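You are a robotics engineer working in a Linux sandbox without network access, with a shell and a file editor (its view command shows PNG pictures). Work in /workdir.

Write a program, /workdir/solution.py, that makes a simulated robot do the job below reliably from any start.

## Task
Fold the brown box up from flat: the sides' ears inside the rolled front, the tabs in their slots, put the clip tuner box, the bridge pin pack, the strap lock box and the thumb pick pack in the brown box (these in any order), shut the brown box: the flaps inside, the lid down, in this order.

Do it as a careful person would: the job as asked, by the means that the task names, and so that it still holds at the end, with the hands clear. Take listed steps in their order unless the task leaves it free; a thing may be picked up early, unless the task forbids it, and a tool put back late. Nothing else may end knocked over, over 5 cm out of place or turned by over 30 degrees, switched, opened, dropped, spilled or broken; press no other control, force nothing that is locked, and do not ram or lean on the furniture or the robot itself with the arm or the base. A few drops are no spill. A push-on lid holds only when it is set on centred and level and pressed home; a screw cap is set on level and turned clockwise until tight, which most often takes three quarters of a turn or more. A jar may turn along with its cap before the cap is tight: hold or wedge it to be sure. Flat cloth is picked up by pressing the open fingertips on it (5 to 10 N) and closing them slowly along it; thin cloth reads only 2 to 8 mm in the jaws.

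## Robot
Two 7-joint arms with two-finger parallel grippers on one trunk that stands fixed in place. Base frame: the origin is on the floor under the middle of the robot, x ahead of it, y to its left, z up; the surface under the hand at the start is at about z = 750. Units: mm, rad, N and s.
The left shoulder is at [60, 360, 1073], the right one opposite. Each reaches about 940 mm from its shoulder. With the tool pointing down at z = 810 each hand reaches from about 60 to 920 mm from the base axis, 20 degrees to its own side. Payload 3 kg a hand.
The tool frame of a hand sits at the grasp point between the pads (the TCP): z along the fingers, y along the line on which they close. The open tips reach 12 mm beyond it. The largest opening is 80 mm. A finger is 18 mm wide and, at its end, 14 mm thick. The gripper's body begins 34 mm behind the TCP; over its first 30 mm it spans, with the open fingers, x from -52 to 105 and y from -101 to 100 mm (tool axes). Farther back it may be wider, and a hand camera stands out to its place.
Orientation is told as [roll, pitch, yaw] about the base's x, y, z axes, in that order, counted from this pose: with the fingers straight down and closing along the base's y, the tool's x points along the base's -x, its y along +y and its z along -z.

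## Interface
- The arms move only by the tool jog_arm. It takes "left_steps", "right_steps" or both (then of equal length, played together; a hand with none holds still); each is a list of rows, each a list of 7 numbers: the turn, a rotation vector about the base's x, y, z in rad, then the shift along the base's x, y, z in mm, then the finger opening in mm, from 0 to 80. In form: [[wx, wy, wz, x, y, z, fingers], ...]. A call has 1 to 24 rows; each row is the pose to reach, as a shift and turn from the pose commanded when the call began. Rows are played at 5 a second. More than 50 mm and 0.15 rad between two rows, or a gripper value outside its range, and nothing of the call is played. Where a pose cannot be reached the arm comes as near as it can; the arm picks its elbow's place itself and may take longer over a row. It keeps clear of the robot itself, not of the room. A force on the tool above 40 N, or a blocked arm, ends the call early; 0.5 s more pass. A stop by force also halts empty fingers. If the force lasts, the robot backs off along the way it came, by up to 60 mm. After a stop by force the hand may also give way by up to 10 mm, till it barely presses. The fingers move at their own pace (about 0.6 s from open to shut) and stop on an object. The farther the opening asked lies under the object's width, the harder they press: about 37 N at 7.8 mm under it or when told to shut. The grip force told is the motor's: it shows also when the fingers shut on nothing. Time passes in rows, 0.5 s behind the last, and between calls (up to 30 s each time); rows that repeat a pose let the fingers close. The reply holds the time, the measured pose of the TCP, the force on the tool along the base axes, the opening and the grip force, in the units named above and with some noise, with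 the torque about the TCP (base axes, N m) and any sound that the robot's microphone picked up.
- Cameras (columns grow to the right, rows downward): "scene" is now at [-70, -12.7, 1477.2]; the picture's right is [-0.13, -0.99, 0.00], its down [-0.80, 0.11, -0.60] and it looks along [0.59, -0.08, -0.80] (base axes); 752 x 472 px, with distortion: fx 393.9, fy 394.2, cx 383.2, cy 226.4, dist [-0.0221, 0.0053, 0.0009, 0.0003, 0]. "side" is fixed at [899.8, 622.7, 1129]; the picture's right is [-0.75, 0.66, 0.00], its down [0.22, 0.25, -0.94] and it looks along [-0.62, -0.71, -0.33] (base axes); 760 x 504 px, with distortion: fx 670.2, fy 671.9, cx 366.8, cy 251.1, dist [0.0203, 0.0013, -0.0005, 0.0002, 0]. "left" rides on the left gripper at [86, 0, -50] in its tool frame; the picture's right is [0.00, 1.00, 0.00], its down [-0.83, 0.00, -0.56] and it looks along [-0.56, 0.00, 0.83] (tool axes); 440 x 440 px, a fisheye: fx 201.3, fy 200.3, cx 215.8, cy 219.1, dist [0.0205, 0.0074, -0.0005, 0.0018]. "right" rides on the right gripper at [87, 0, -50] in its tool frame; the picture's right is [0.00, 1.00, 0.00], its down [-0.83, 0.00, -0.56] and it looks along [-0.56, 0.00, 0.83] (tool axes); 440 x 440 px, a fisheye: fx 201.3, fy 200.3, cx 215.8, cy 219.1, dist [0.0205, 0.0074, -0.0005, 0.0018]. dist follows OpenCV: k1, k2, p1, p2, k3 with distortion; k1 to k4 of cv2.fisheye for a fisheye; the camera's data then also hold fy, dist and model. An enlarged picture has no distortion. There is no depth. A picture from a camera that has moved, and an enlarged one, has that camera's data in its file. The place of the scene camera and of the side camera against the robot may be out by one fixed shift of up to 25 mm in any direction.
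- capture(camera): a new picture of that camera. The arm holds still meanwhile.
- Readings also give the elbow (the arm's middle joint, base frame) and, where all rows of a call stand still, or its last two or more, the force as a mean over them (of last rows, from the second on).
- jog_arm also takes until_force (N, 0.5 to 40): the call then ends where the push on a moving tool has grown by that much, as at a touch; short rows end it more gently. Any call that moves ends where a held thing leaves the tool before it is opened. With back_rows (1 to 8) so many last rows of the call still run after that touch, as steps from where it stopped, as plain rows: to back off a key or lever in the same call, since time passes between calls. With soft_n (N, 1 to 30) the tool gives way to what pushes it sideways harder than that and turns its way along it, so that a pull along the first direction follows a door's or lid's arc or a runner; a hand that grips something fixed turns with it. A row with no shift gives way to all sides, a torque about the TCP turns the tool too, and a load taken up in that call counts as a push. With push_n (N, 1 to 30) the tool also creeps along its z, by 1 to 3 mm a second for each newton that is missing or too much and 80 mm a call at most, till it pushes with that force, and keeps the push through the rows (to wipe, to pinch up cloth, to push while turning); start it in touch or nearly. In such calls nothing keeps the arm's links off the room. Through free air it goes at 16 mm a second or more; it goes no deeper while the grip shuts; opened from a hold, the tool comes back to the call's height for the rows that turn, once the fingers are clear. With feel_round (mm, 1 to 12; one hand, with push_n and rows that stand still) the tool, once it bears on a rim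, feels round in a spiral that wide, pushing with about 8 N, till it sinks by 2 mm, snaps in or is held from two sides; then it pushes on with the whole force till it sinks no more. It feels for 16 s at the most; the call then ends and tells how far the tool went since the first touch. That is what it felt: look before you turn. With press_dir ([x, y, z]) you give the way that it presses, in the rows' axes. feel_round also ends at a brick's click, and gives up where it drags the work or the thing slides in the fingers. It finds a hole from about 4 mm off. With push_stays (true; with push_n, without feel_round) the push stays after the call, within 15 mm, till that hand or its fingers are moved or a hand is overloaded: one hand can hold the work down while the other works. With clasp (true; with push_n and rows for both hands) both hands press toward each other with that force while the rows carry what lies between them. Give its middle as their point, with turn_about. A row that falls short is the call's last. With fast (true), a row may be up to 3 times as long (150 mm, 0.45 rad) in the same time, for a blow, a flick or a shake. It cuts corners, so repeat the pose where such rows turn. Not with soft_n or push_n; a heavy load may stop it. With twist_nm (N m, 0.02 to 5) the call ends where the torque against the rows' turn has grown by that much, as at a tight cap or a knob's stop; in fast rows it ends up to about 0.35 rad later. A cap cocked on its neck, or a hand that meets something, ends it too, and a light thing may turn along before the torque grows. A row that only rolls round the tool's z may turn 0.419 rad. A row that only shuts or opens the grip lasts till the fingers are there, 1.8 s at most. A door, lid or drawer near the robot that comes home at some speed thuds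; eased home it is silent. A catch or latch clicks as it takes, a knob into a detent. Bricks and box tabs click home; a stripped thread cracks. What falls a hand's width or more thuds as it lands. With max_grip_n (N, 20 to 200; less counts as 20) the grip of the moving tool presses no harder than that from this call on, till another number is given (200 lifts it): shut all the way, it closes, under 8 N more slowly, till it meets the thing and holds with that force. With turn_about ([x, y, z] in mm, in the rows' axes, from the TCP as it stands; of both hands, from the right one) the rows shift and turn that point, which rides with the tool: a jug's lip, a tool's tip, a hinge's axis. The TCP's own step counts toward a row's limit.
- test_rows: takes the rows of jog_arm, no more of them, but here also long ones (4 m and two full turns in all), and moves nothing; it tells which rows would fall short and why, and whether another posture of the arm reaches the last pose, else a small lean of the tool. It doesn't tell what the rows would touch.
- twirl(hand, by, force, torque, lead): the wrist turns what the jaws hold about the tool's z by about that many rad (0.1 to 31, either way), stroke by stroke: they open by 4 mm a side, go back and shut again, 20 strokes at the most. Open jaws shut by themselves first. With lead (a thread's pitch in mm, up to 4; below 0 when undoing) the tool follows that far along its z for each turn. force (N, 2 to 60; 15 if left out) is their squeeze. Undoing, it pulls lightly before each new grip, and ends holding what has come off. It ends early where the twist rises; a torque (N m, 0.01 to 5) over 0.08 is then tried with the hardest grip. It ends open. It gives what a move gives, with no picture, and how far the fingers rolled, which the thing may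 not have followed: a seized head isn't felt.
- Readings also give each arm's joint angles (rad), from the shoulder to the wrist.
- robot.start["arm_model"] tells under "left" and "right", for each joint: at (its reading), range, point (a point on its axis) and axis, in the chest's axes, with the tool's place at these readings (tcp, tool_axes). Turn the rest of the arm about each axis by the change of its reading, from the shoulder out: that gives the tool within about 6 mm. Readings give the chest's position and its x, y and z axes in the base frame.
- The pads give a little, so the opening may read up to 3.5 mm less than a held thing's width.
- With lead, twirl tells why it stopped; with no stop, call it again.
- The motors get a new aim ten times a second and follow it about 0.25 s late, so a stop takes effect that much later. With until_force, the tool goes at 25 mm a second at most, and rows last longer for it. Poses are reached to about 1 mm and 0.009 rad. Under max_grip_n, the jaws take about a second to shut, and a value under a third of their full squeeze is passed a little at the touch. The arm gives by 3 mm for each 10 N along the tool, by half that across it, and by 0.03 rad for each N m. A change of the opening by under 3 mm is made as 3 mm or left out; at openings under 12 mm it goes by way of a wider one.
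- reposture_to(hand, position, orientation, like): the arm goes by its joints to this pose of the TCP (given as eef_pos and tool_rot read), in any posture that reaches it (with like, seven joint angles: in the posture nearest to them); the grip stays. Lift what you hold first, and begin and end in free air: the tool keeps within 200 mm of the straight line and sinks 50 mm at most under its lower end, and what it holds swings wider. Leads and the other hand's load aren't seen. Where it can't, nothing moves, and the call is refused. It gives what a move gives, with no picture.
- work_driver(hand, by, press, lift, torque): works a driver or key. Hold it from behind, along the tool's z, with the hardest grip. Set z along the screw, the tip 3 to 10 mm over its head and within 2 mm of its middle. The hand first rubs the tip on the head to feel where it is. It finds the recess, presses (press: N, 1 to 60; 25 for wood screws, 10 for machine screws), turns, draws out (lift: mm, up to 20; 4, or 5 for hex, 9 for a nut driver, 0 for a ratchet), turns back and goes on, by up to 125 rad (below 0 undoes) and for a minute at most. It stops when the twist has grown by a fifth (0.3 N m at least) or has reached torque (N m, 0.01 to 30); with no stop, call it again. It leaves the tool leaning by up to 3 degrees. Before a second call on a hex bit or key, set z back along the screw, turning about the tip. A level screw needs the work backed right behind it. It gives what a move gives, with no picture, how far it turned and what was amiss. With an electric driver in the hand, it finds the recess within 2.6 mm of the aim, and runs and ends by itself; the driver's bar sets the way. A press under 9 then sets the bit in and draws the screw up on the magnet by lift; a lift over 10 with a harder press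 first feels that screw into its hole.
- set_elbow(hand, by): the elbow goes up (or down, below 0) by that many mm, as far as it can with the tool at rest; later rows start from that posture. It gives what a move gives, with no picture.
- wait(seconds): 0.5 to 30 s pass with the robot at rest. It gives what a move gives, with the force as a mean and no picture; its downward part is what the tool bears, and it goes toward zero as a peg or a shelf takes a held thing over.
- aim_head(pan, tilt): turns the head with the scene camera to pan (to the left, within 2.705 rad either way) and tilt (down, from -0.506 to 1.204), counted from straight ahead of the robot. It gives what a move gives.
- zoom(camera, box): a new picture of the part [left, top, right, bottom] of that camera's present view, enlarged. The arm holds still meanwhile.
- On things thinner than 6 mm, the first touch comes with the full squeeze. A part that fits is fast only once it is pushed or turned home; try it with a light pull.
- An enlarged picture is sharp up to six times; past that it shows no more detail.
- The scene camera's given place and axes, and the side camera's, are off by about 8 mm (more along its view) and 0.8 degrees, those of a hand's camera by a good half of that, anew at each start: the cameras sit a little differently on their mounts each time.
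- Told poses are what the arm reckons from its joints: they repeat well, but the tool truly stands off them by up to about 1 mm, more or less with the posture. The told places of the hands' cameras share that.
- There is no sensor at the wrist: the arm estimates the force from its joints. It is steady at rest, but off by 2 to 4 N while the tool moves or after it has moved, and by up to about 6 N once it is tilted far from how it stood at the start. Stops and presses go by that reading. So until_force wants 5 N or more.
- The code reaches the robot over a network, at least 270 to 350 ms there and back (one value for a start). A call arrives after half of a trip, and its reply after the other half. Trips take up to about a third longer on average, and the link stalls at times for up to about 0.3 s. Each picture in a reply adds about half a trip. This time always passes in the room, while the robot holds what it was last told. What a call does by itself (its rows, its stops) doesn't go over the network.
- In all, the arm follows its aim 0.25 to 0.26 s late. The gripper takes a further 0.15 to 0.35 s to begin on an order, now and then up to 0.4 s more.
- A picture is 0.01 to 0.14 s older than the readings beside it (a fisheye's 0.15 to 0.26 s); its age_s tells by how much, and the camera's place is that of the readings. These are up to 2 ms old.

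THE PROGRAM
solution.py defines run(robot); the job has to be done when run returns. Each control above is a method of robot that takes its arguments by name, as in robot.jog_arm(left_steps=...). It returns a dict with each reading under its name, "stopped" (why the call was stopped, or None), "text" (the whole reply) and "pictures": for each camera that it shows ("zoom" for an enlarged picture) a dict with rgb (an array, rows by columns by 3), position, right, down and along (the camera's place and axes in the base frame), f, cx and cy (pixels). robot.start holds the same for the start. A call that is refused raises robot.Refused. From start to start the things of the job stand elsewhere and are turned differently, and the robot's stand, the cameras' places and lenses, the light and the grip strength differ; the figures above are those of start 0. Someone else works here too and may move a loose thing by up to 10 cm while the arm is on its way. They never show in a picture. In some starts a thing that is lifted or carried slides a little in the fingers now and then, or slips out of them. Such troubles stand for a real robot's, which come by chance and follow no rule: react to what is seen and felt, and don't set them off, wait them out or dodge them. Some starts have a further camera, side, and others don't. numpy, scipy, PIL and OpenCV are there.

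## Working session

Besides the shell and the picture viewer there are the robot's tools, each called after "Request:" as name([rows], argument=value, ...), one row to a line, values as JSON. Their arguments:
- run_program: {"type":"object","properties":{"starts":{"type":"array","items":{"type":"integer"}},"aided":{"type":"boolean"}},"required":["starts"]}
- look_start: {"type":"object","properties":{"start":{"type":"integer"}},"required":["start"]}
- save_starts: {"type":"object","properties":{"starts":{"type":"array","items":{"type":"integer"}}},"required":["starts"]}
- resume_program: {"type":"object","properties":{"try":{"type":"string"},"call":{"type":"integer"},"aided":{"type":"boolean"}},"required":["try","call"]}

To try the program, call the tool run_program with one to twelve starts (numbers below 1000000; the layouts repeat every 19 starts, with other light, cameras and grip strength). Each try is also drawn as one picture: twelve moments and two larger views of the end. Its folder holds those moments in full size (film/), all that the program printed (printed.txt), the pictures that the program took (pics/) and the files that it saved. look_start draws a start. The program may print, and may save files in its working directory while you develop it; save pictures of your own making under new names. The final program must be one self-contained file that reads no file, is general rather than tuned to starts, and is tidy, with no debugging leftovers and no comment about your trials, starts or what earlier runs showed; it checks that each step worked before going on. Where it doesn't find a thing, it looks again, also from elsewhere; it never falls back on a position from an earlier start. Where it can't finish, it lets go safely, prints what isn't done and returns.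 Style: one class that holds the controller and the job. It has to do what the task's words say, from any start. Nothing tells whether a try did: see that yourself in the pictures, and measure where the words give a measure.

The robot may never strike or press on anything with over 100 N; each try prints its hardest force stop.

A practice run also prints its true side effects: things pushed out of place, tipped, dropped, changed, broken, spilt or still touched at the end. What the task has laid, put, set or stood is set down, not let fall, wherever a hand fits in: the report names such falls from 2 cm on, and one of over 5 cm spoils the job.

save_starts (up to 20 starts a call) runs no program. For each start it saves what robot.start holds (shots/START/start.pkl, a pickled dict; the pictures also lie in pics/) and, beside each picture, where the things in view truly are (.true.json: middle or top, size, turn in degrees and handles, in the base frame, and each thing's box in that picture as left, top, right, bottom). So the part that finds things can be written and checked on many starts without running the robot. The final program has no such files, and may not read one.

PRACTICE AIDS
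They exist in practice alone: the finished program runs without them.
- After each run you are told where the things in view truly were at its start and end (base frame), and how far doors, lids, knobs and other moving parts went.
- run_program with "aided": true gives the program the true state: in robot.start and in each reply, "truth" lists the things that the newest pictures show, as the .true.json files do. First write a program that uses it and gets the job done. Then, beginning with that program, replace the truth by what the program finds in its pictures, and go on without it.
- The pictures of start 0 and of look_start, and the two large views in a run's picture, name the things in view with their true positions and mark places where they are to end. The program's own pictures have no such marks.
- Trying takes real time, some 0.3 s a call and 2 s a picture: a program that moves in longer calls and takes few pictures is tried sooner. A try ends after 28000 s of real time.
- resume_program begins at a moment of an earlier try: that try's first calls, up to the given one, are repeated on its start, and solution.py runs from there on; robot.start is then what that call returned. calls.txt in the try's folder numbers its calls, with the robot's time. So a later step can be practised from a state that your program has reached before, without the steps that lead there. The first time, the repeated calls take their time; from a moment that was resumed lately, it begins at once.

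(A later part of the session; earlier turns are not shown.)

```bash
cd /workdir/fin; sed -n 276,525p job.py
```

```text
    def fold_up(self):
        """Creases each panel far enough to stay, rolls the front over the ears and latches it."""
        self.survey()
        self.achieve("bring the blank to the bench's edge", self.overhangs, self.push_to_edge, attempts=6)
        self.crease(self.hook_near_side, {'near side': 44})
        self.achieve('push the blank back', lambda: place_in(self.box, self.work)[0] < 10, self.push_back)
        self.crease(partial(self.tilt, 1, SIDE_X, 30, 80, 14, 50, 60), {'far side': 16}, .45)
        self.crease(partial(self.fold, 1, 'side', 55, 0, 95), {'far side': 50})
        self.crease(partial(self.tilt, 1, WING_X, 240, 60, 5, 60, 72), {'far wing': 18}, .45)
        self.crease(partial(self.tilt, -1, WING_X, 225, 60, 5, 58, 62), {'near wing': 18}, .45)
        self.crease(partial(self.fold_pair, 'wing', 240, 20), {'near wing': 88, 'far wing': 88}, .8)
        self.swing_elbow(out=self.abreast() != HANDS)
        self.crease(partial(self.fold_pair, 'side', 15, 40), {'near side': 82, 'far side': 82}, .8)
        self.swing_elbow(out=False)
        self.crease(partial(self.fold_ears, -1), {'near front ear': 84, 'far front ear': 84}, .4)
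        self.crease(self.tilt_over_front, {'front': 18}, .45)
        self.achieve('roll the front in', lambda: self.clicks, self.roll_front, ROLLED, 4)
        self.crease(partial(self.fold_ears, 1), {'near back ear': 85, 'far back ear': 85}, .4)
        self.crease(self.fold_flap, {'flap': 62})

    def pack(self):
        for _ in range(8):
            for name in GOODS:
                if name not in self.goods:
                    self.find(name)
            loose = [name for name in GOODS if not self.packed(name)]
            if not loose:
                return
            name = min(loose, key=lambda name: self.awkwardness(name, self.grip_for(name)))
            self.achieve(f'pack the {name}', partial(self.packed, name), partial(self.put_in, name), attempts=5)
        raise RuntimeError('the goods do not stay in the box')

    def shut(self):
        self.swing_elbow(out=True)
        self.achieve('raise the lid', lambda: self.lid_angle() > 12, self.raise_lid, {'back': 32, 'lid': 6})
        self.achieve('swing the lid over', lambda: self.lid_angle() > 150, self.close_lid, SHUT, 4)
        self.achieve('press the lid down', self.lid_is_down, self.press_lid)

    # ------------------------------------------------------------ placing the blank

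    def overhangs(self):
        (x, _, yaw), (least, most) = place_in(self.edge, self.box), hooking_range(self.edge)
        return least < x < most and abs(yaw) < 2.5 and not self.shift(9)

    def shift(self, slack=0):
        """How far the blank is to be pushed lengthwise now: not by a trifle, off the bench or deeper into it."""
        shift = place_in(slide_plan(self.box, self.edge)[0][-1], self.work)[1]
        before, after = (place_in(self.edge, frame_at(self.box, 0, y))[0] for y in (0, shift))
        trifle = -np.interp(self.work['x'], (380, 440), (12, 33)) - slack < shift < 33 + slack
        return shift * (not trifle and 60 < after < before + abs(shift) / 7)

    def contacts(self):
        """The contacts for the slide to the edge that have free room, lie within easy reach and far apart."""
        def cost(hand, contact):
            reaches = [reach_to(hand, frame, *contact) for frame in frames]
            spots = [frame_at(frame, *beside_blank(hand, contact, 8, 0)[0][:2]) for frame in frames]
            patches = [grid(spot, np.arange(-20, 21, 2), np.arange(-16, 17, 2))
                       for spot in spots if place_in(self.edge, spot)[0] > 30]
            bare, flat = (min([self.free(patch, *also) for patch in patches], default=1) for also in ([], ['cloth']))
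            return (3 * max(0, 340 - min(reaches)) + max(0, max(reaches) - 740)
                    + np.interp(abs(contact[1]), (0, 70, 340), (160, 27, 0)) + 1000 * max(0, .97 - bare)
                    + 5000 * max(0, .97 - flat) + 2000 * sum(meets([bump], spots[0], 30, 30) for bump in self.bumps))

        frames, choices = slide_plan(self.box, self.edge)
        return min(choices, key=lambda choice: sum(cost(*item) for item in choice.items()))

    def way(self):
        """Points of the bench that the blank or the fingers have yet to pass over."""
        frames, fingers = [self.box], []
        if self.box.get('near side', 0) < 25:
            shift = self.shift()
            frames = [frame_at(self.box, 0, y) for y in arc(0, shift, 30)]
            frames += slide_plan(frames[-1], self.edge)[0]
            if shift:
                fingers = [fingertips(self.box, behind_blank(shift, 8, 0))]
            else:
                fingers = [fingertips(frame, beside_blank(*item, 8, 0)) for item in self.contacts().items() for frame in frames]
        back = 0 if 'far side' in self.box else place_in(frames[-1], self.work)[0]
        return np.vstack([swept(frames + with_room(frames[-1]) + with_room(frame_at(frames[-1], back, 0))), *fingers])

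    def skim(self, fingers):
        """Lowers fingertips beside the blank to feel the bench; gives heights just clear of it."""
        self.travel({hand: [finger(50)] for hand, finger in fingers.items()})
        for _ in range(2):
            self.move({hand: [finger(6)] for hand, finger in fingers.items()}, 5, until_force=8)
            blocked = [hand for hand in fingers if hand in (self.reading['stopped'] or '')]
            if not blocked:
                self.move({hand: [finger(z) for z in (2, .5, -1, -2, -2)] for hand, finger in fingers.items()})
                blocked = [hand for hand in fingers if self.height(hand) > 2.2]
                break
        if blocked:
            self.bumps += [self.aims[hand][0] for hand in blocked]
            raise RuntimeError('a finger came down on something')
        return {hand: self.height(hand) + 1 if self.height(hand) > -1.3 else 1.4 for hand in fingers}

    def push_to_edge(self):
        self.clear_way()
        if self.shift():
            self.push_along(self.shift())
        else:
            self.push_sideways()

    def push_sideways(self):
        """Slides and turns the blank with two fingertips far apart on its outline."""
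        def finger(hand, gap, z):
            return beside_blank(hand, contacts[hand], gap, z)

        frames, contacts = slide_plan(self.box, self.edge)[0], self.contacts()
        z = self.skim({hand: partial(finger, hand, 8) for hand in HANDS})
        self.move({hand: [finger(hand, 8, z[hand] + 1), finger(hand, 8, z[hand])] for hand in HANDS})
        paths = {hand: [in_base(frame, finger(hand, 0, z[hand])) for frame in frames] for hand in HANDS}
        count = 1 + int(max(np.linalg.norm(path[1][0] - path[2][0]) for path in paths.values()) / 10)
        self.play({hand: self.rows(hand, path[:1], 6, 1) + [
            (a[0] + (b[0] - a[0]) * k, b[1], 0) for a, b in zip(path, path[1:]) for k in np.arange(1, count + 1) / count]
            for hand, path in paths.items()})
        self.box.update(frames[-1])
        self.move({hand: [finger(hand, 6, z[hand] + 3), finger(hand, 6, 40)] for hand in HANDS}, 30)

    def push_along(self, shift):
        """Slides the blank lengthwise with two fingertips on its end."""
        hand, fingers = RIGHT if shift > 0 else LEFT, partial(behind_blank, shift)
        z = self.skim({hand: partial(fingers, 8)})[hand]
        self.move({hand: [fingers(8, z + 1), fingers(8, z), fingers(-abs(shift), z), fingers(6 - abs(shift), z + 3)]}, 10)
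        self.box.update(frame_at(self.box, 0, shift))

    def push_back(self):
        """Pushes the blank away from the edge by its raised near side."""
        self.clear_way()
        side = partial(against, (-SIDE_X, 70, HALF), NEAR, self.box['near side'], SIDE_D, 5, 80, 14)
        shift, hand = place_in(self.box, self.work)[0], max(HANDS, key=lambda hand: reach_to(hand, self.box, -120, 70))
        self.travel({hand: [waypoint(hand, self.box, side(-12)), shifted(side(-12), z=50)]})
        self.move({hand: [side(-12)]}, 25)
        self.move({hand: [side(0), shifted(side(0), shift), shifted(side(0), shift - 26)]}, 12)
        self.box.update(frame_at(self.box, shift, 0))

    # ------------------------------------------------------------ folding

    def hook_near_side(self):
        """Folds the overhanging near side up from below while the left hand pins the floor."""
        def hook(angle, bite=3.5):
            return against((-SIDE_X, y, HALF), NEAR, angle, SIDE_D, 25, 0, bite=bite, floor=-50)

        y = np.clip(-40 - self.box['y'], -40, 60)
        pin = partial(tips, 10, min(y + 30, 50), FAR, 16, 80)
        self.enter({LEFT: pin(45), RIGHT: shifted(hook(0, -11), z=60)})
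        self.move({LEFT: pressing(pin), RIGHT: [shifted(hook(0, -11), z=z) for z in (30, 12, 8)] + [hook(0, -5)]}, 25)
        self.move({RIGHT: [hook(0, -2), hook(0, 1)] + [hook(angle) for angle in (4, *arc(13, 88), 88)]}, 28)
        self.move({RIGHT: [hook(angle, 0) for angle in (75, 60, 45)] + [hook(38, -14)]})

    def tilt(self, g, hinge_x, pin_y, opening, lean, top, y):
        """Starts a crease: pins a far (g = 1) or near panel and tilts the blank up by its other side."""
        def hook(angle, bite=2, give=10):
            c, s = cos_sin(angle)
            hinge = g * (hinge_x - (SIDE_X + hinge_x) * c), y, HALF + (SIDE_X + hinge_x) * s
            return against(hinge, out, side + angle + give, SIDE_D, 25 + .35 * angle, 0, 40, bite, 5, g < 0)

        out, side = (NEAR, self.box['near side']) if g > 0 else (FAR, self.box['far side'])
        pin = partial(tips, g * (hinge_x + 13), pin_y, 180 - out, lean, opening)
        other, hand = self.abreast() if hinge_x == SIDE_X else HANDS
        while y > -30 and reach_to(hand, self.box, -g * 216, y) > 780:
            y -= 5
        self.enter({other: pin(70), hand: shifted(hook(0, -28, 0), z=60)})
        self.move({other: pressing(pin), hand: [shifted(hook(0, -26, 0), z=10), hook(0, -10, 0)]}, 25)
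        self.move({hand: [hook(0, 0, 6), hook(0, 3, 22), hook(3, 3, 18)]
                   + [hook(angle) for angle in (*arc(8, top, 8), top)]}, 30)
        self.move({hand: [hook(angle, 0, 3) for angle in arc(top - 10, 15, 10)] + [hook(10, -15, 0), hook(0, -26, 0)]}, 45)
        self.move({other: [pin(17)]}, 6)

    def fold(self, g, kind, y, opening, top, from_home=True):
        """Folds the far (g = 1) or near side or wing to an angle while the other hand pins the blank."""
        def hook(angle, bite=3.5):
            lean = np.interp(angle, (20, 70, 125), (7, 14, 20) if g > 0 else (18, 18, 21))
            return against((g * hinge_x, y + stagger, HALF), out, angle, depth, lean, opening,
                           np.interp(angle, (100, 150), (12, 7)), bite)

        hand, other = self.abreast()[::g]
        out, name = (FAR, 'far ' + kind) if g > 0 else (NEAR, 'near ' + kind)
        hinge_x, depth, spread, clear = (SIDE_X, SIDE_D, 80, 70) if kind == 'side' else (WING_X, WING_D, 60, 62)
        stagger, hold = (23 if hand == LEFT else -23, 6) if top > 120 else (0, 1)
        pin_x = -12 if g > 0 else 22 if kind == 'side' else 26
        pin = partial(tips, pin_x, y - stagger, 180 - out, 17 + g, spread)
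        first, rest = self.box[name], .52 * top - 4
        hover = {hand: shifted(hook(first, -11), z=clear - 7), other: pin(clear)}
        if from_home:
            self.enter(hover)
        else:
            self.travel({key: [pose] for key, pose in hover.items()})
        self.move({other: pressing(pin), hand: [shifted(hook(first, -11), z=10), hook(first, -9)]}, 25)
        self.move({hand: [hook(first, -3), hook(first, 1)] + [hook(angle) for angle in arc(first + 6, top)]
                   + [hook(top)] * hold}, 28)
        self.move({hand: [hook(angle, 0) for angle in arc(top - 14, rest, 17)] + [hook(rest - 4, -12)]})
        free = hook(rest - 4, -14)
        self.move({hand: [shifted(free, z=max(10, clear + 14 - free[0][2]))], other: [pin(clear)]})
        if kind == 'side' and top > 120:
            self.box.update({ear: -28 for ear, panel in PANELS.items() if panel[0] == name})

    def fold_pair(self, kind, y, opening):
        """Overfolds both sides or both wings, so that they spring back to upright."""
        todo = [g for g, name in ((-1, 'near '), (1, 'far ')) if self.box[name + kind] < 74]
        for g in todo:
            self.fold(g, kind, y, opening, 158, g == todo[0])

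    def fold_ears(self, f):
        """Overfolds the front (f = -1) or back ears inward while the other hand holds the box."""
        def finger(g, angle, up=0, gap=0):
            c, s = cos_sin(angle)
            x, y = (vec(g * SIDE_X, f * EAR_Y) + 42 * vec(-g * s, f * c)
                    + (HALF + gap + 15.3 * abs(c) + 8.5 * abs(s)) * vec(g * c, f * s))
            return tips(x, y, out, lean, 0, z + up)

        hand, out, lean, z, top = (RIGHT, FRONT, 14, 18, 160) if f < 0 else (LEFT, BACK, 22, 23, 178)
        pin = partial(tips, 0, 120, FAR, 0, 80)
        if f < 0:
            self.travel({RIGHT: [finger(1, -45, 70, 8)], LEFT: [pin(120), pin(62)]})
            self.move({LEFT: pressing(pin), RIGHT: [finger(1, -45, 20, 8), finger(1, -45, 0, 8)]}, 25)
        else:
            self.grip(RIGHT, FRONT_GRIP, 34, {LEFT: [finger(1, -45, 45, 8)]})
        for g in (1, -1):
            self.move({hand: [finger(g, -45, 45, 8)] * (g < 0) + [finger(g, -45, 0, 8)]
                       + [finger(g, angle) for angle in [*arc(-45, top, 20)] + [top] * 5 + [*arc(top - 25, 90, 25)]]
                       + [finger(g, 80, 10, 3), finger(g, 80, 45, 3)]}, 32)
        if f > 0:
            self.release(RIGHT, 30)

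    def grip(self, hand, pose, opening, others):
        """Takes hold of a wall from above, while the other hand travels."""
        self.travel({hand: [opened(shifted(pose, z=50), opening)], **others})
        self.move({hand: [opened(pose, opening)]}, 25)
        self.move({hand: [pose] * 2})
        if not 1.2 < self.width(hand) < 14:
            raise RuntimeError('the wall is not between the fingers')

    def release(self, hand, opening):
        free = opened(self.aim(hand), opening)
        self.move({hand: [free, free, shifted(free, z=50)]})

    def tilt_over_front(self):
        """Starts the front's crease: pins the front and tilts the blank up by a wing."""
        def lifted(angle):
            return hinged(hinged(wing, BACK_Y, min(1, angle / 20)), FRONT_Y, angle)

        wing, pin = (vec(WING_X, 270, 27), facing(BACK, 24), 0), partial(tips, 0, -122, FRONT, 20, 40)
        self.grip(LEFT, wing, 30, {RIGHT: [pin(60)]})
        self.move({RIGHT: pressing(pin)}, 25)
        self.move({LEFT: [lifted(angle) for angle in [3, *arc(8, 49, 6)] + [49] * 12 + [*arc(43, 17, 6)]]}, 48)
        self.move({RIGHT: [pin(z) for z in (3, 30, 70)], LEFT: [lifted(angle) for angle in (17, 17, 12, 7, 2, 0)]})
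        self.release(LEFT, 30)

    def roll_front(self):
```

```bash
cd /workdir/fin; cat geo.py pose.py
```

```text
"""Folds a mailer box up from flat, packs four small goods into it and shuts it.

Box frame: origin under the middle of the box's floor, +y toward the lid, +x away from
the robot ("far"), z up from the bench.  Lengths are in mm, angles in degrees.
A pose is (position of the TCP, tool axes, finger opening).
"""
from contextlib import suppress
from functools import partial

import cv2
import numpy as np
from scipy.spatial.transform import Rotation

LEFT, RIGHT = HANDS = ('left', 'right')
FAR, BACK, NEAR, FRONT = 0, 90, 180, -90        # bearings in the box frame
DOWN = np.diag([-1., 1., -1.])                  # tool axes with the fingers straight down
UP = np.array([0., 0., 1.])

# The blank: hinge lines, panel depths and half the thickness of the board.
SIDE_X, WING_X, EAR_Y = 68.6, 64.5, 88.2
FRONT_Y, TOP_Y, INNER_Y, BACK_Y, LID_Y, FLAP_Y = -91.7, -141.6, -148.5, 91.7, 141.6, 314.5
SIDE_D, WING_D, HALF = 49.4, 40.5, 1.4

BENCH_Z = 750
SHOULDER = {LEFT: (60, 360), RIGHT: (60, -360)}
# Joint angles with both elbows swung to the left, so that the wrists can lean every way.
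POSTURE = {LEFT: [-1.82, 1.05, 1.79, 2.63, -1.12, 1.22, -.77], RIGHT: [-1, -.8, 1.36, 2.58, .96, 1.04, -1.9]}
ELBOW_OUT = [1.9, -.9, -1.5, 2.45, -1, 1.07, -.6]  # the right arm, swung away from the lid and the left arm

# Where a hand's shut fingertips can stand against the far outline of the flat blank.
CONTACTS = {LEFT: ((71.3, 336), (120.7, 280), (120.7, 235), (120.7, 192), (131.8, 120)),
            RIGHT: ((80.8, -162), (131.8, -115), (133.3, -70), (133.3, -30), (133.3, 10))}

# name: (length, width, height), colour against white, size along y in the box, place in the box
GOODS = {
    'clip tuner box': ((62, 45, 18), (-.24, -.31), 45, (-22.5, -31.5)),
    'bridge pin pack': ((55, 36, 16), (0, .02), 55, (35.5, -26.5)),
    'thumb pick pack': ((50, 40, 17), (-.22, .12), 50, (-33, 36.5)),
    'strap lock box': ((56, 42, 18), (.48, .02), 42, (25, 42)),
}

# Colours as log ratios (red/green, green/blue), and how far each camera may sit off its told place.
WOOD, GLARE_FROM_WOOD, CARD_FROM_WOOD, WHITE_FROM_CARD = (.46, .31), (-.15, -.17), (-.28, -.02), (-.15, -.26)
CAMERA_ERROR = {'scene': np.array([16, 16, 18, .8, .8, .8]),
                LEFT: np.array([4, 4, 7, .5, .5, .5]), RIGHT: np.array([4, 4, 7, .5, .5, .5])}


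def mirrored(half):
    return half + [(-x, y) for x, y in half[::-1]]


# name: (parent, point on the hinge, hinge axis, outline when flat)
PANELS = {
    'floor': (None, (0, 0), (1, 0), mirrored([(SIDE_X, FRONT_Y), (SIDE_X, BACK_Y)])),
    'front': ('floor', (0, FRONT_Y), (-1, 0), mirrored([(69, TOP_Y), (69, FRONT_Y)])),
    'top': ('front', (0, TOP_Y), (-1, 0), mirrored([(67, INNER_Y), (67, TOP_Y)])),
    'inner': ('top', (0, INNER_Y), (-1, 0), mirrored(
        [(20, -197), (22, -200.5), (53, -200.5), (55, -197), (63, -197), (66, INNER_Y)])),
    'back': ('floor', (0, BACK_Y), (1, 0), mirrored([(68, BACK_Y), (68, LID_Y)])),
    'lid': ('back', (0, LID_Y), (1, 0), mirrored([(WING_X, LID_Y), (WING_X, FLAP_Y)])),
    'flap': ('lid', (0, FLAP_Y), (1, 0), mirrored([(59, FLAP_Y), (47.5, 356)])),
}
for name, g in (('far', 1), ('near', -1)):
    PANELS[name + ' side'] = ('floor', (g * SIDE_X, 0), (0, -g), [
        (g * x, y) for x, y in ((SIDE_X, -88), (118, -88), (118, 88), (SIDE_X, 88))])
    PANELS[name + ' wing'] = ('lid', (g * WING_X, 0), (0, -g), [
        (g * x, y) for x, y in ((WING_X, 147.6), (73, 149.6), (82, 155.6), (89.6, 164.2), (98, 178),
                                (105.4, 193.6), (105.4, 291.2), (WING_X, 307.8))])
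    for end, f, tip in ((' front ear', -1, 149), (' back ear', 1, 145.5)):
        PANELS[name + end] = (name + ' side', (0, f * EAR_Y), (f, 0), [
            (g * x, f * y) for x, y in ((71.5, EAR_Y), (116.5, EAR_Y), (116.5, tip - 20),
                                        (106.5, tip), (71.5, tip))])

ROLLED = dict.fromkeys(('front', 'top', 'inner', 'near side', 'far side', 'near front ear', 'far front ear'), 90)
SHUT = {'back': 90, 'lid': 91, 'flap': 89}


def vec(*values):
    return np.array(values, float)


def cos_sin(angle):
    return np.cos(np.radians(angle)), np.sin(np.radians(angle))


def rot(rotvec):
    return cv2.Rodrigues(np.asarray(rotvec, float))[0]


def rotvec(matrix):
    return Rotation.from_matrix(matrix).as_rotvec()


def rx(angle):
    return rot((np.radians(angle), 0, 0))


def ry(angle):
    return rot((0, np.radians(angle), 0))


def rz(angle):
    return rot((0, 0, np.radians(angle)))


# ---------------------------------------------------------------- poses of a hand

def tool(yaw=0, lean=0, toward=0):
    """Tool axes: fingers down and turned by yaw, the hand's body then leaned toward a bearing."""
    return rz(toward) @ ry(lean) @ rz(yaw - toward) @ DOWN


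def facing(out, lean):
    """Tool axes with the camera and the lean toward a bearing, and the fingers spread across it."""
    return tool(out + 180, lean, out)


def yaw_and_lean(hand, axes):
    """Tool axes as a yaw within the wrist's range and a lean as a rotation vector."""
    axis = np.cross(-UP, axes[:, 2])
    lean = axis * np.arctan2(np.linalg.norm(axis), -axes[2, 2]) / (np.linalg.norm(axis) + 1e-12)
    upright, lowest = rot(-lean) @ axes @ DOWN, -115 if hand == RIGHT else -255
    return (np.degrees(np.arctan2(upright[1, 0], upright[0, 0])) - lowest) % 360 + lowest, lean


def at(point, axes, spot, opening):
    """The pose that puts a spot of the tool at a point."""
    return vec(*point) - axes @ spot, axes, opening


def tips(x, y, out, lean, opening, z):
    """The pose with the fingertips over a point and their lowest edge at height z."""
    return at((x, y, z + 7 * cos_sin(lean)[1]), facing(out, lean), (0, 0, 12), opening)


def pressing(pin):
    """Poses that pin board to the bench with about 20 N; pin gives the pose for a height."""
    return [pin(2 * HALF + z) for z in (12, 4, 1, -3.6, -7.2, -7.2)]


def against(hinge, out, angle, depth, lean, opening, overlap=14, bite=3.5, floor=2.5, flip=False):
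    """The pose with the fingers' sides on the outer face of a panel that rises at an angle.

    The tips reach past the panel's edge by overlap, press in by bite and stay above floor.
    With flip, the camera is on the panel's side of the hand.
    """
    outward, (c, s), (cl, sl) = vec(*cos_sin(out), 0), cos_sin(angle), cos_sin(lean)
    along, normal = c * outward + s * UP, s * outward - c * UP
    finger, across = sl * outward + cl * UP, cl * outward - sl * UP
    if angle < 90 - lean:
        point = hinge + depth * along + HALF * normal - overlap * finger - bite * outward / cl
    else:
        point = hinge + (depth - overlap) * along + (HALF - bite + max(0, -15 * across @ normal)) * normal
    point = point + finger * max(0, floor - (point + 16 * across)[2]) / cl
    return at(point, tool(out if flip else out + 180, lean, out), (8.8 if flip else -8.8, 0, 12), opening)


def shifted(pose, x=0, y=0, z=0):
    return pose[0] + (x, y, z), *pose[1:]


def opened(pose, opening):
    return *pose[:2], opening


def hinged(pose, y, angle, z=HALF):
    """The pose turned about a hinge that runs along x."""
    return (0, y, z) + rx(angle) @ (pose[0] - (0, y, z)), rx(angle) @ pose[1], pose[2]


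def in_base(frame, pose):
    return to_base(frame, pose[0]), rz(frame['yaw']) @ pose[1], pose[2]


def in_frame(frame, pose):
    return to_frame(frame, pose[0]), rz(-frame['yaw']) @ pose[1], pose[2]


def arc(first, last, step=13):
    return np.linspace(first, last, int(np.ceil(abs(last - first) / step)) + 1)


FRONT_GRIP = vec(0, -88.3, 32), tool(), 0
SIDE_GRIP = vec(69.5, -60, 40), facing(FRONT, 30), 0


def roomy(hand, frame, pose):
    """The pose, moved away from the robot if the arm would be cramped there."""
    x, y, _ = to_frame(frame, (*SHOULDER[hand], 0)) - pose[0]
    return shifted(pose, max(0, x + np.sqrt(max(0, 340 ** 2 - y ** 2))))


def home(hand, frame):
    """The pose from which a hand looks at the box from its own end."""
    if hand == RIGHT:
        return roomy(hand, frame, tips(40, -190, FRONT, 0, 80, 180))
    return roomy(hand, frame, tips(40, 390 - 2 * max(0, reach_to(hand, frame, 40, 390) - 730), BACK, 0, 80, 180))


def waypoint(hand, frame, pose):
    """An upright pose between a hand's home and a pose, clear of the other hand's way."""
    (x, y, z), axes, opening = pose
    if hand == RIGHT:
        x, y = .6 * vec(x, y) + .4 * home(hand, frame)[0][:2]
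    else:
        x, y = x + 25 * np.sign(x), min(y + 170, home(hand, frame)[0][1])
    return roomy(hand, frame, (vec(x, y, max(z, 120) + 20), tool(yaw_and_lean(hand, axes)[0]), opening))


def on_flap(pose, flap, lid, pull=0):
    """A pose on the flat flap, carried along as the flap folds and as the lid rises and is pulled outward."""
    return hinged(shifted(hinged(pose, FLAP_Y, flap), y=pull), BACK_Y, lid)


def flap_grip(opening=0, back=0):
    return vec(0, FLAP_Y + 27 + back, HALF), rx(-90) @ tool(), opening


def on_lid(angle, distance, out=0):
    """A point of the lid, at a distance from its hinge, when it has swung up by an angle."""
    wall, along = vec(0, *cos_sin(min(90, .68 * angle))), vec(0, *cos_sin(angle))
    return (0, BACK_Y, HALF) + (LID_Y - BACK_Y) * wall + distance * along + out * vec(0, along[2], -along[1])


def on_top(angle, lean, distance=71):
    """The pose with one fingertip on the back of the lid, the other one behind it."""
    out = HALF + max(0, 15.3 * cos_sin(180 - angle - lean)[1])
    return at(on_lid(angle, distance, out), tool(0, lean, BACK), (0, -40, 12), 80)


# ---------------------------------------------------------------- room on the bench

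def frame_at(frame, x, y, yaw=0):
    x, y, _ = to_base(frame, (x, y, 0))
    return {'x': x, 'y': y, 'yaw': frame['yaw'] + yaw}


def place_in(frame, other):
    """Where one frame lies in another: x, y and yaw."""
    return *to_frame(frame, (other['x'], other['y'], 0))[:2], other['yaw'] - frame['yaw']


def reach_to(hand, frame, x=0, y=0):
    return np.linalg.norm(to_base(frame, (x, y, 0))[:2] - SHOULDER[hand])


def swept(frames):
    """Points of the flat blank at each of its places."""
    points = np.vstack([*[points[::2, 0] for points in BORDERS.values()], np.linspace((0, -90, 0), (0, 310, 0), 12)])
    return np.concatenate([to_base(frame, points) for frame in frames])


def with_room(frame):
    """Places of the blank that together cover the room which the fingers need round it."""
    return [frame_at(frame, x, y) for x in (-25, 0, 25) for y in (-15, 15)]


def meets(points, frame, length, width):
    """Whether one of the points lies in a rectangle round a frame."""
    return np.any(np.all(np.abs(to_frame(frame, points)[:, :2]) < (length / 2, width / 2), 1))


def beside_blank(hand, contact, gap, z):
    """The pose with the fingertips a gap off their contact on the outline of the flat blank."""
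    return tips(contact[0] + gap * np.sign(contact[0]), contact[1], FRONT if hand == RIGHT else BACK, 0, 0, z)


def behind_blank(shift, gap, z):
    """The pose with two fingertips on the end of the flat blank from which it is shifted lengthwise."""
    return tips(0, -209.3 - gap, FRONT, 0, 60, z) if shift > 0 else tips(0, 364.8 + gap, BACK, 0, 60, z)


def fingertips(frame, pose):
    place, axes, opening = pose
    ys = opening / 2 + vec(0, 8, 16)
    return to_base(frame, place + vec(*[(x, y, 12) for x in (-9, 9) for y in (*ys, *-ys)]) @ axes.T)


def hooking_range(edge):
    """How far from the bench's edge the box may lie for a finger to get under its near side, clear of the robot's stand."""
    return np.clip(307 - edge['x'], 80, 95), 102


def slide_plan(box, edge):
    """The blank's places as it is pushed sideways to the edge, and the pairs of contacts that can do it.

    Friction acts as if at y = 55 with a radius of gyration of 150.
    """
    def side(force):
        return 1 if force > -1400 else -1

    x, y, yaw = place_in(edge, frame_at(box, 0, 55))
    push, twist = (x + 1 - np.mean(hooking_range(edge))) / cos_sin(yaw / 2)[0], np.radians(yaw) * 150 ** 2
    dx, dy = push * vec(*cos_sin(yaw / 2))
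    frames = [frame_at(frame_at(edge, x - k * dx, y - k * dy, (1 - k) * yaw), 0, -55) for k in np.linspace(0, 1, 6)]
    return frames, [{LEFT: (left[0] * side((55 - right[1]) * push - twist), left[1]),
                     RIGHT: (right[0] * side((left[1] - 55) * push + twist), right[1])}
                    for left in CONTACTS[LEFT] for right in CONTACTS[RIGHT] if left[1] - right[1] > 185]


def work_place(box, edge):
    """The place near the blank's own at which both hands reach all of its panels."""
    def strain(frame):
        return sum(max(0, excess) ** 2 for excess in (
            reach_to(LEFT, frame, 40, 390) - 740, reach_to(RIGHT, frame, 0, 240) - 770, -110 - frame['y'],
            325 - reach_to(LEFT, frame, -77, 225), 297 - reach_to(RIGHT, frame, -115, -125),
            345 - reach_to(RIGHT, frame, 0, -195)))

    y = place_in(edge, slide_plan(box, edge)[0][-1])[1]
    x = np.clip(405 + min(to_frame(edge, (*SHOULDER[hand], 0))[0] for hand in HANDS), 100, 160)
    return frame_at(edge, x, y + min(range(-200, 201, 10), key=lambda k: strain(frame_at(edge, x, y + k)) + 2 * abs(k)))


def needed_lean(hand, place):
    """How far a hand has to lean away from its shoulder to reach a place on the bench."""
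    return 4 * round(np.interp(reach_to(hand, place), (235, 320, 755, 857), (28, 0, 0, -24)) / 4)


def outward_yaw(hand, place):
    return np.degrees(np.arctan2(place['y'] - SHOULDER[hand][1], place['x'] - SHOULDER[hand][0]))


def grips_on(name, good, yaw, lean):
    """The two frames on one of the goods, the one nearer to a yaw first, in which the fingers close along y."""
    length, width, _ = GOODS[name][0]
    quarters = sorted(range(-6, 7), key=lambda k: abs(good['yaw'] + 90 * k - yaw))[:2]
    return [{**good, 'yaw': good['yaw'] + 90 * k, 'lean': lean, 'across': (width, length)[k % 2],
             'along': (length, width)[k % 2]} for k in quarters]


def over_good(grip, z, opening):
    """In a grip frame, the pose that holds one of the goods at height z."""
    return vec(0, 0, 19 + z), tool(0, grip['lean'], FAR), opening


def good_outline(name, good):
    return to_base(good, border(good_corners(name, {'x': 0, 'y': 0, 'yaw': 0})[:, :2], 6)[:, 0])
```

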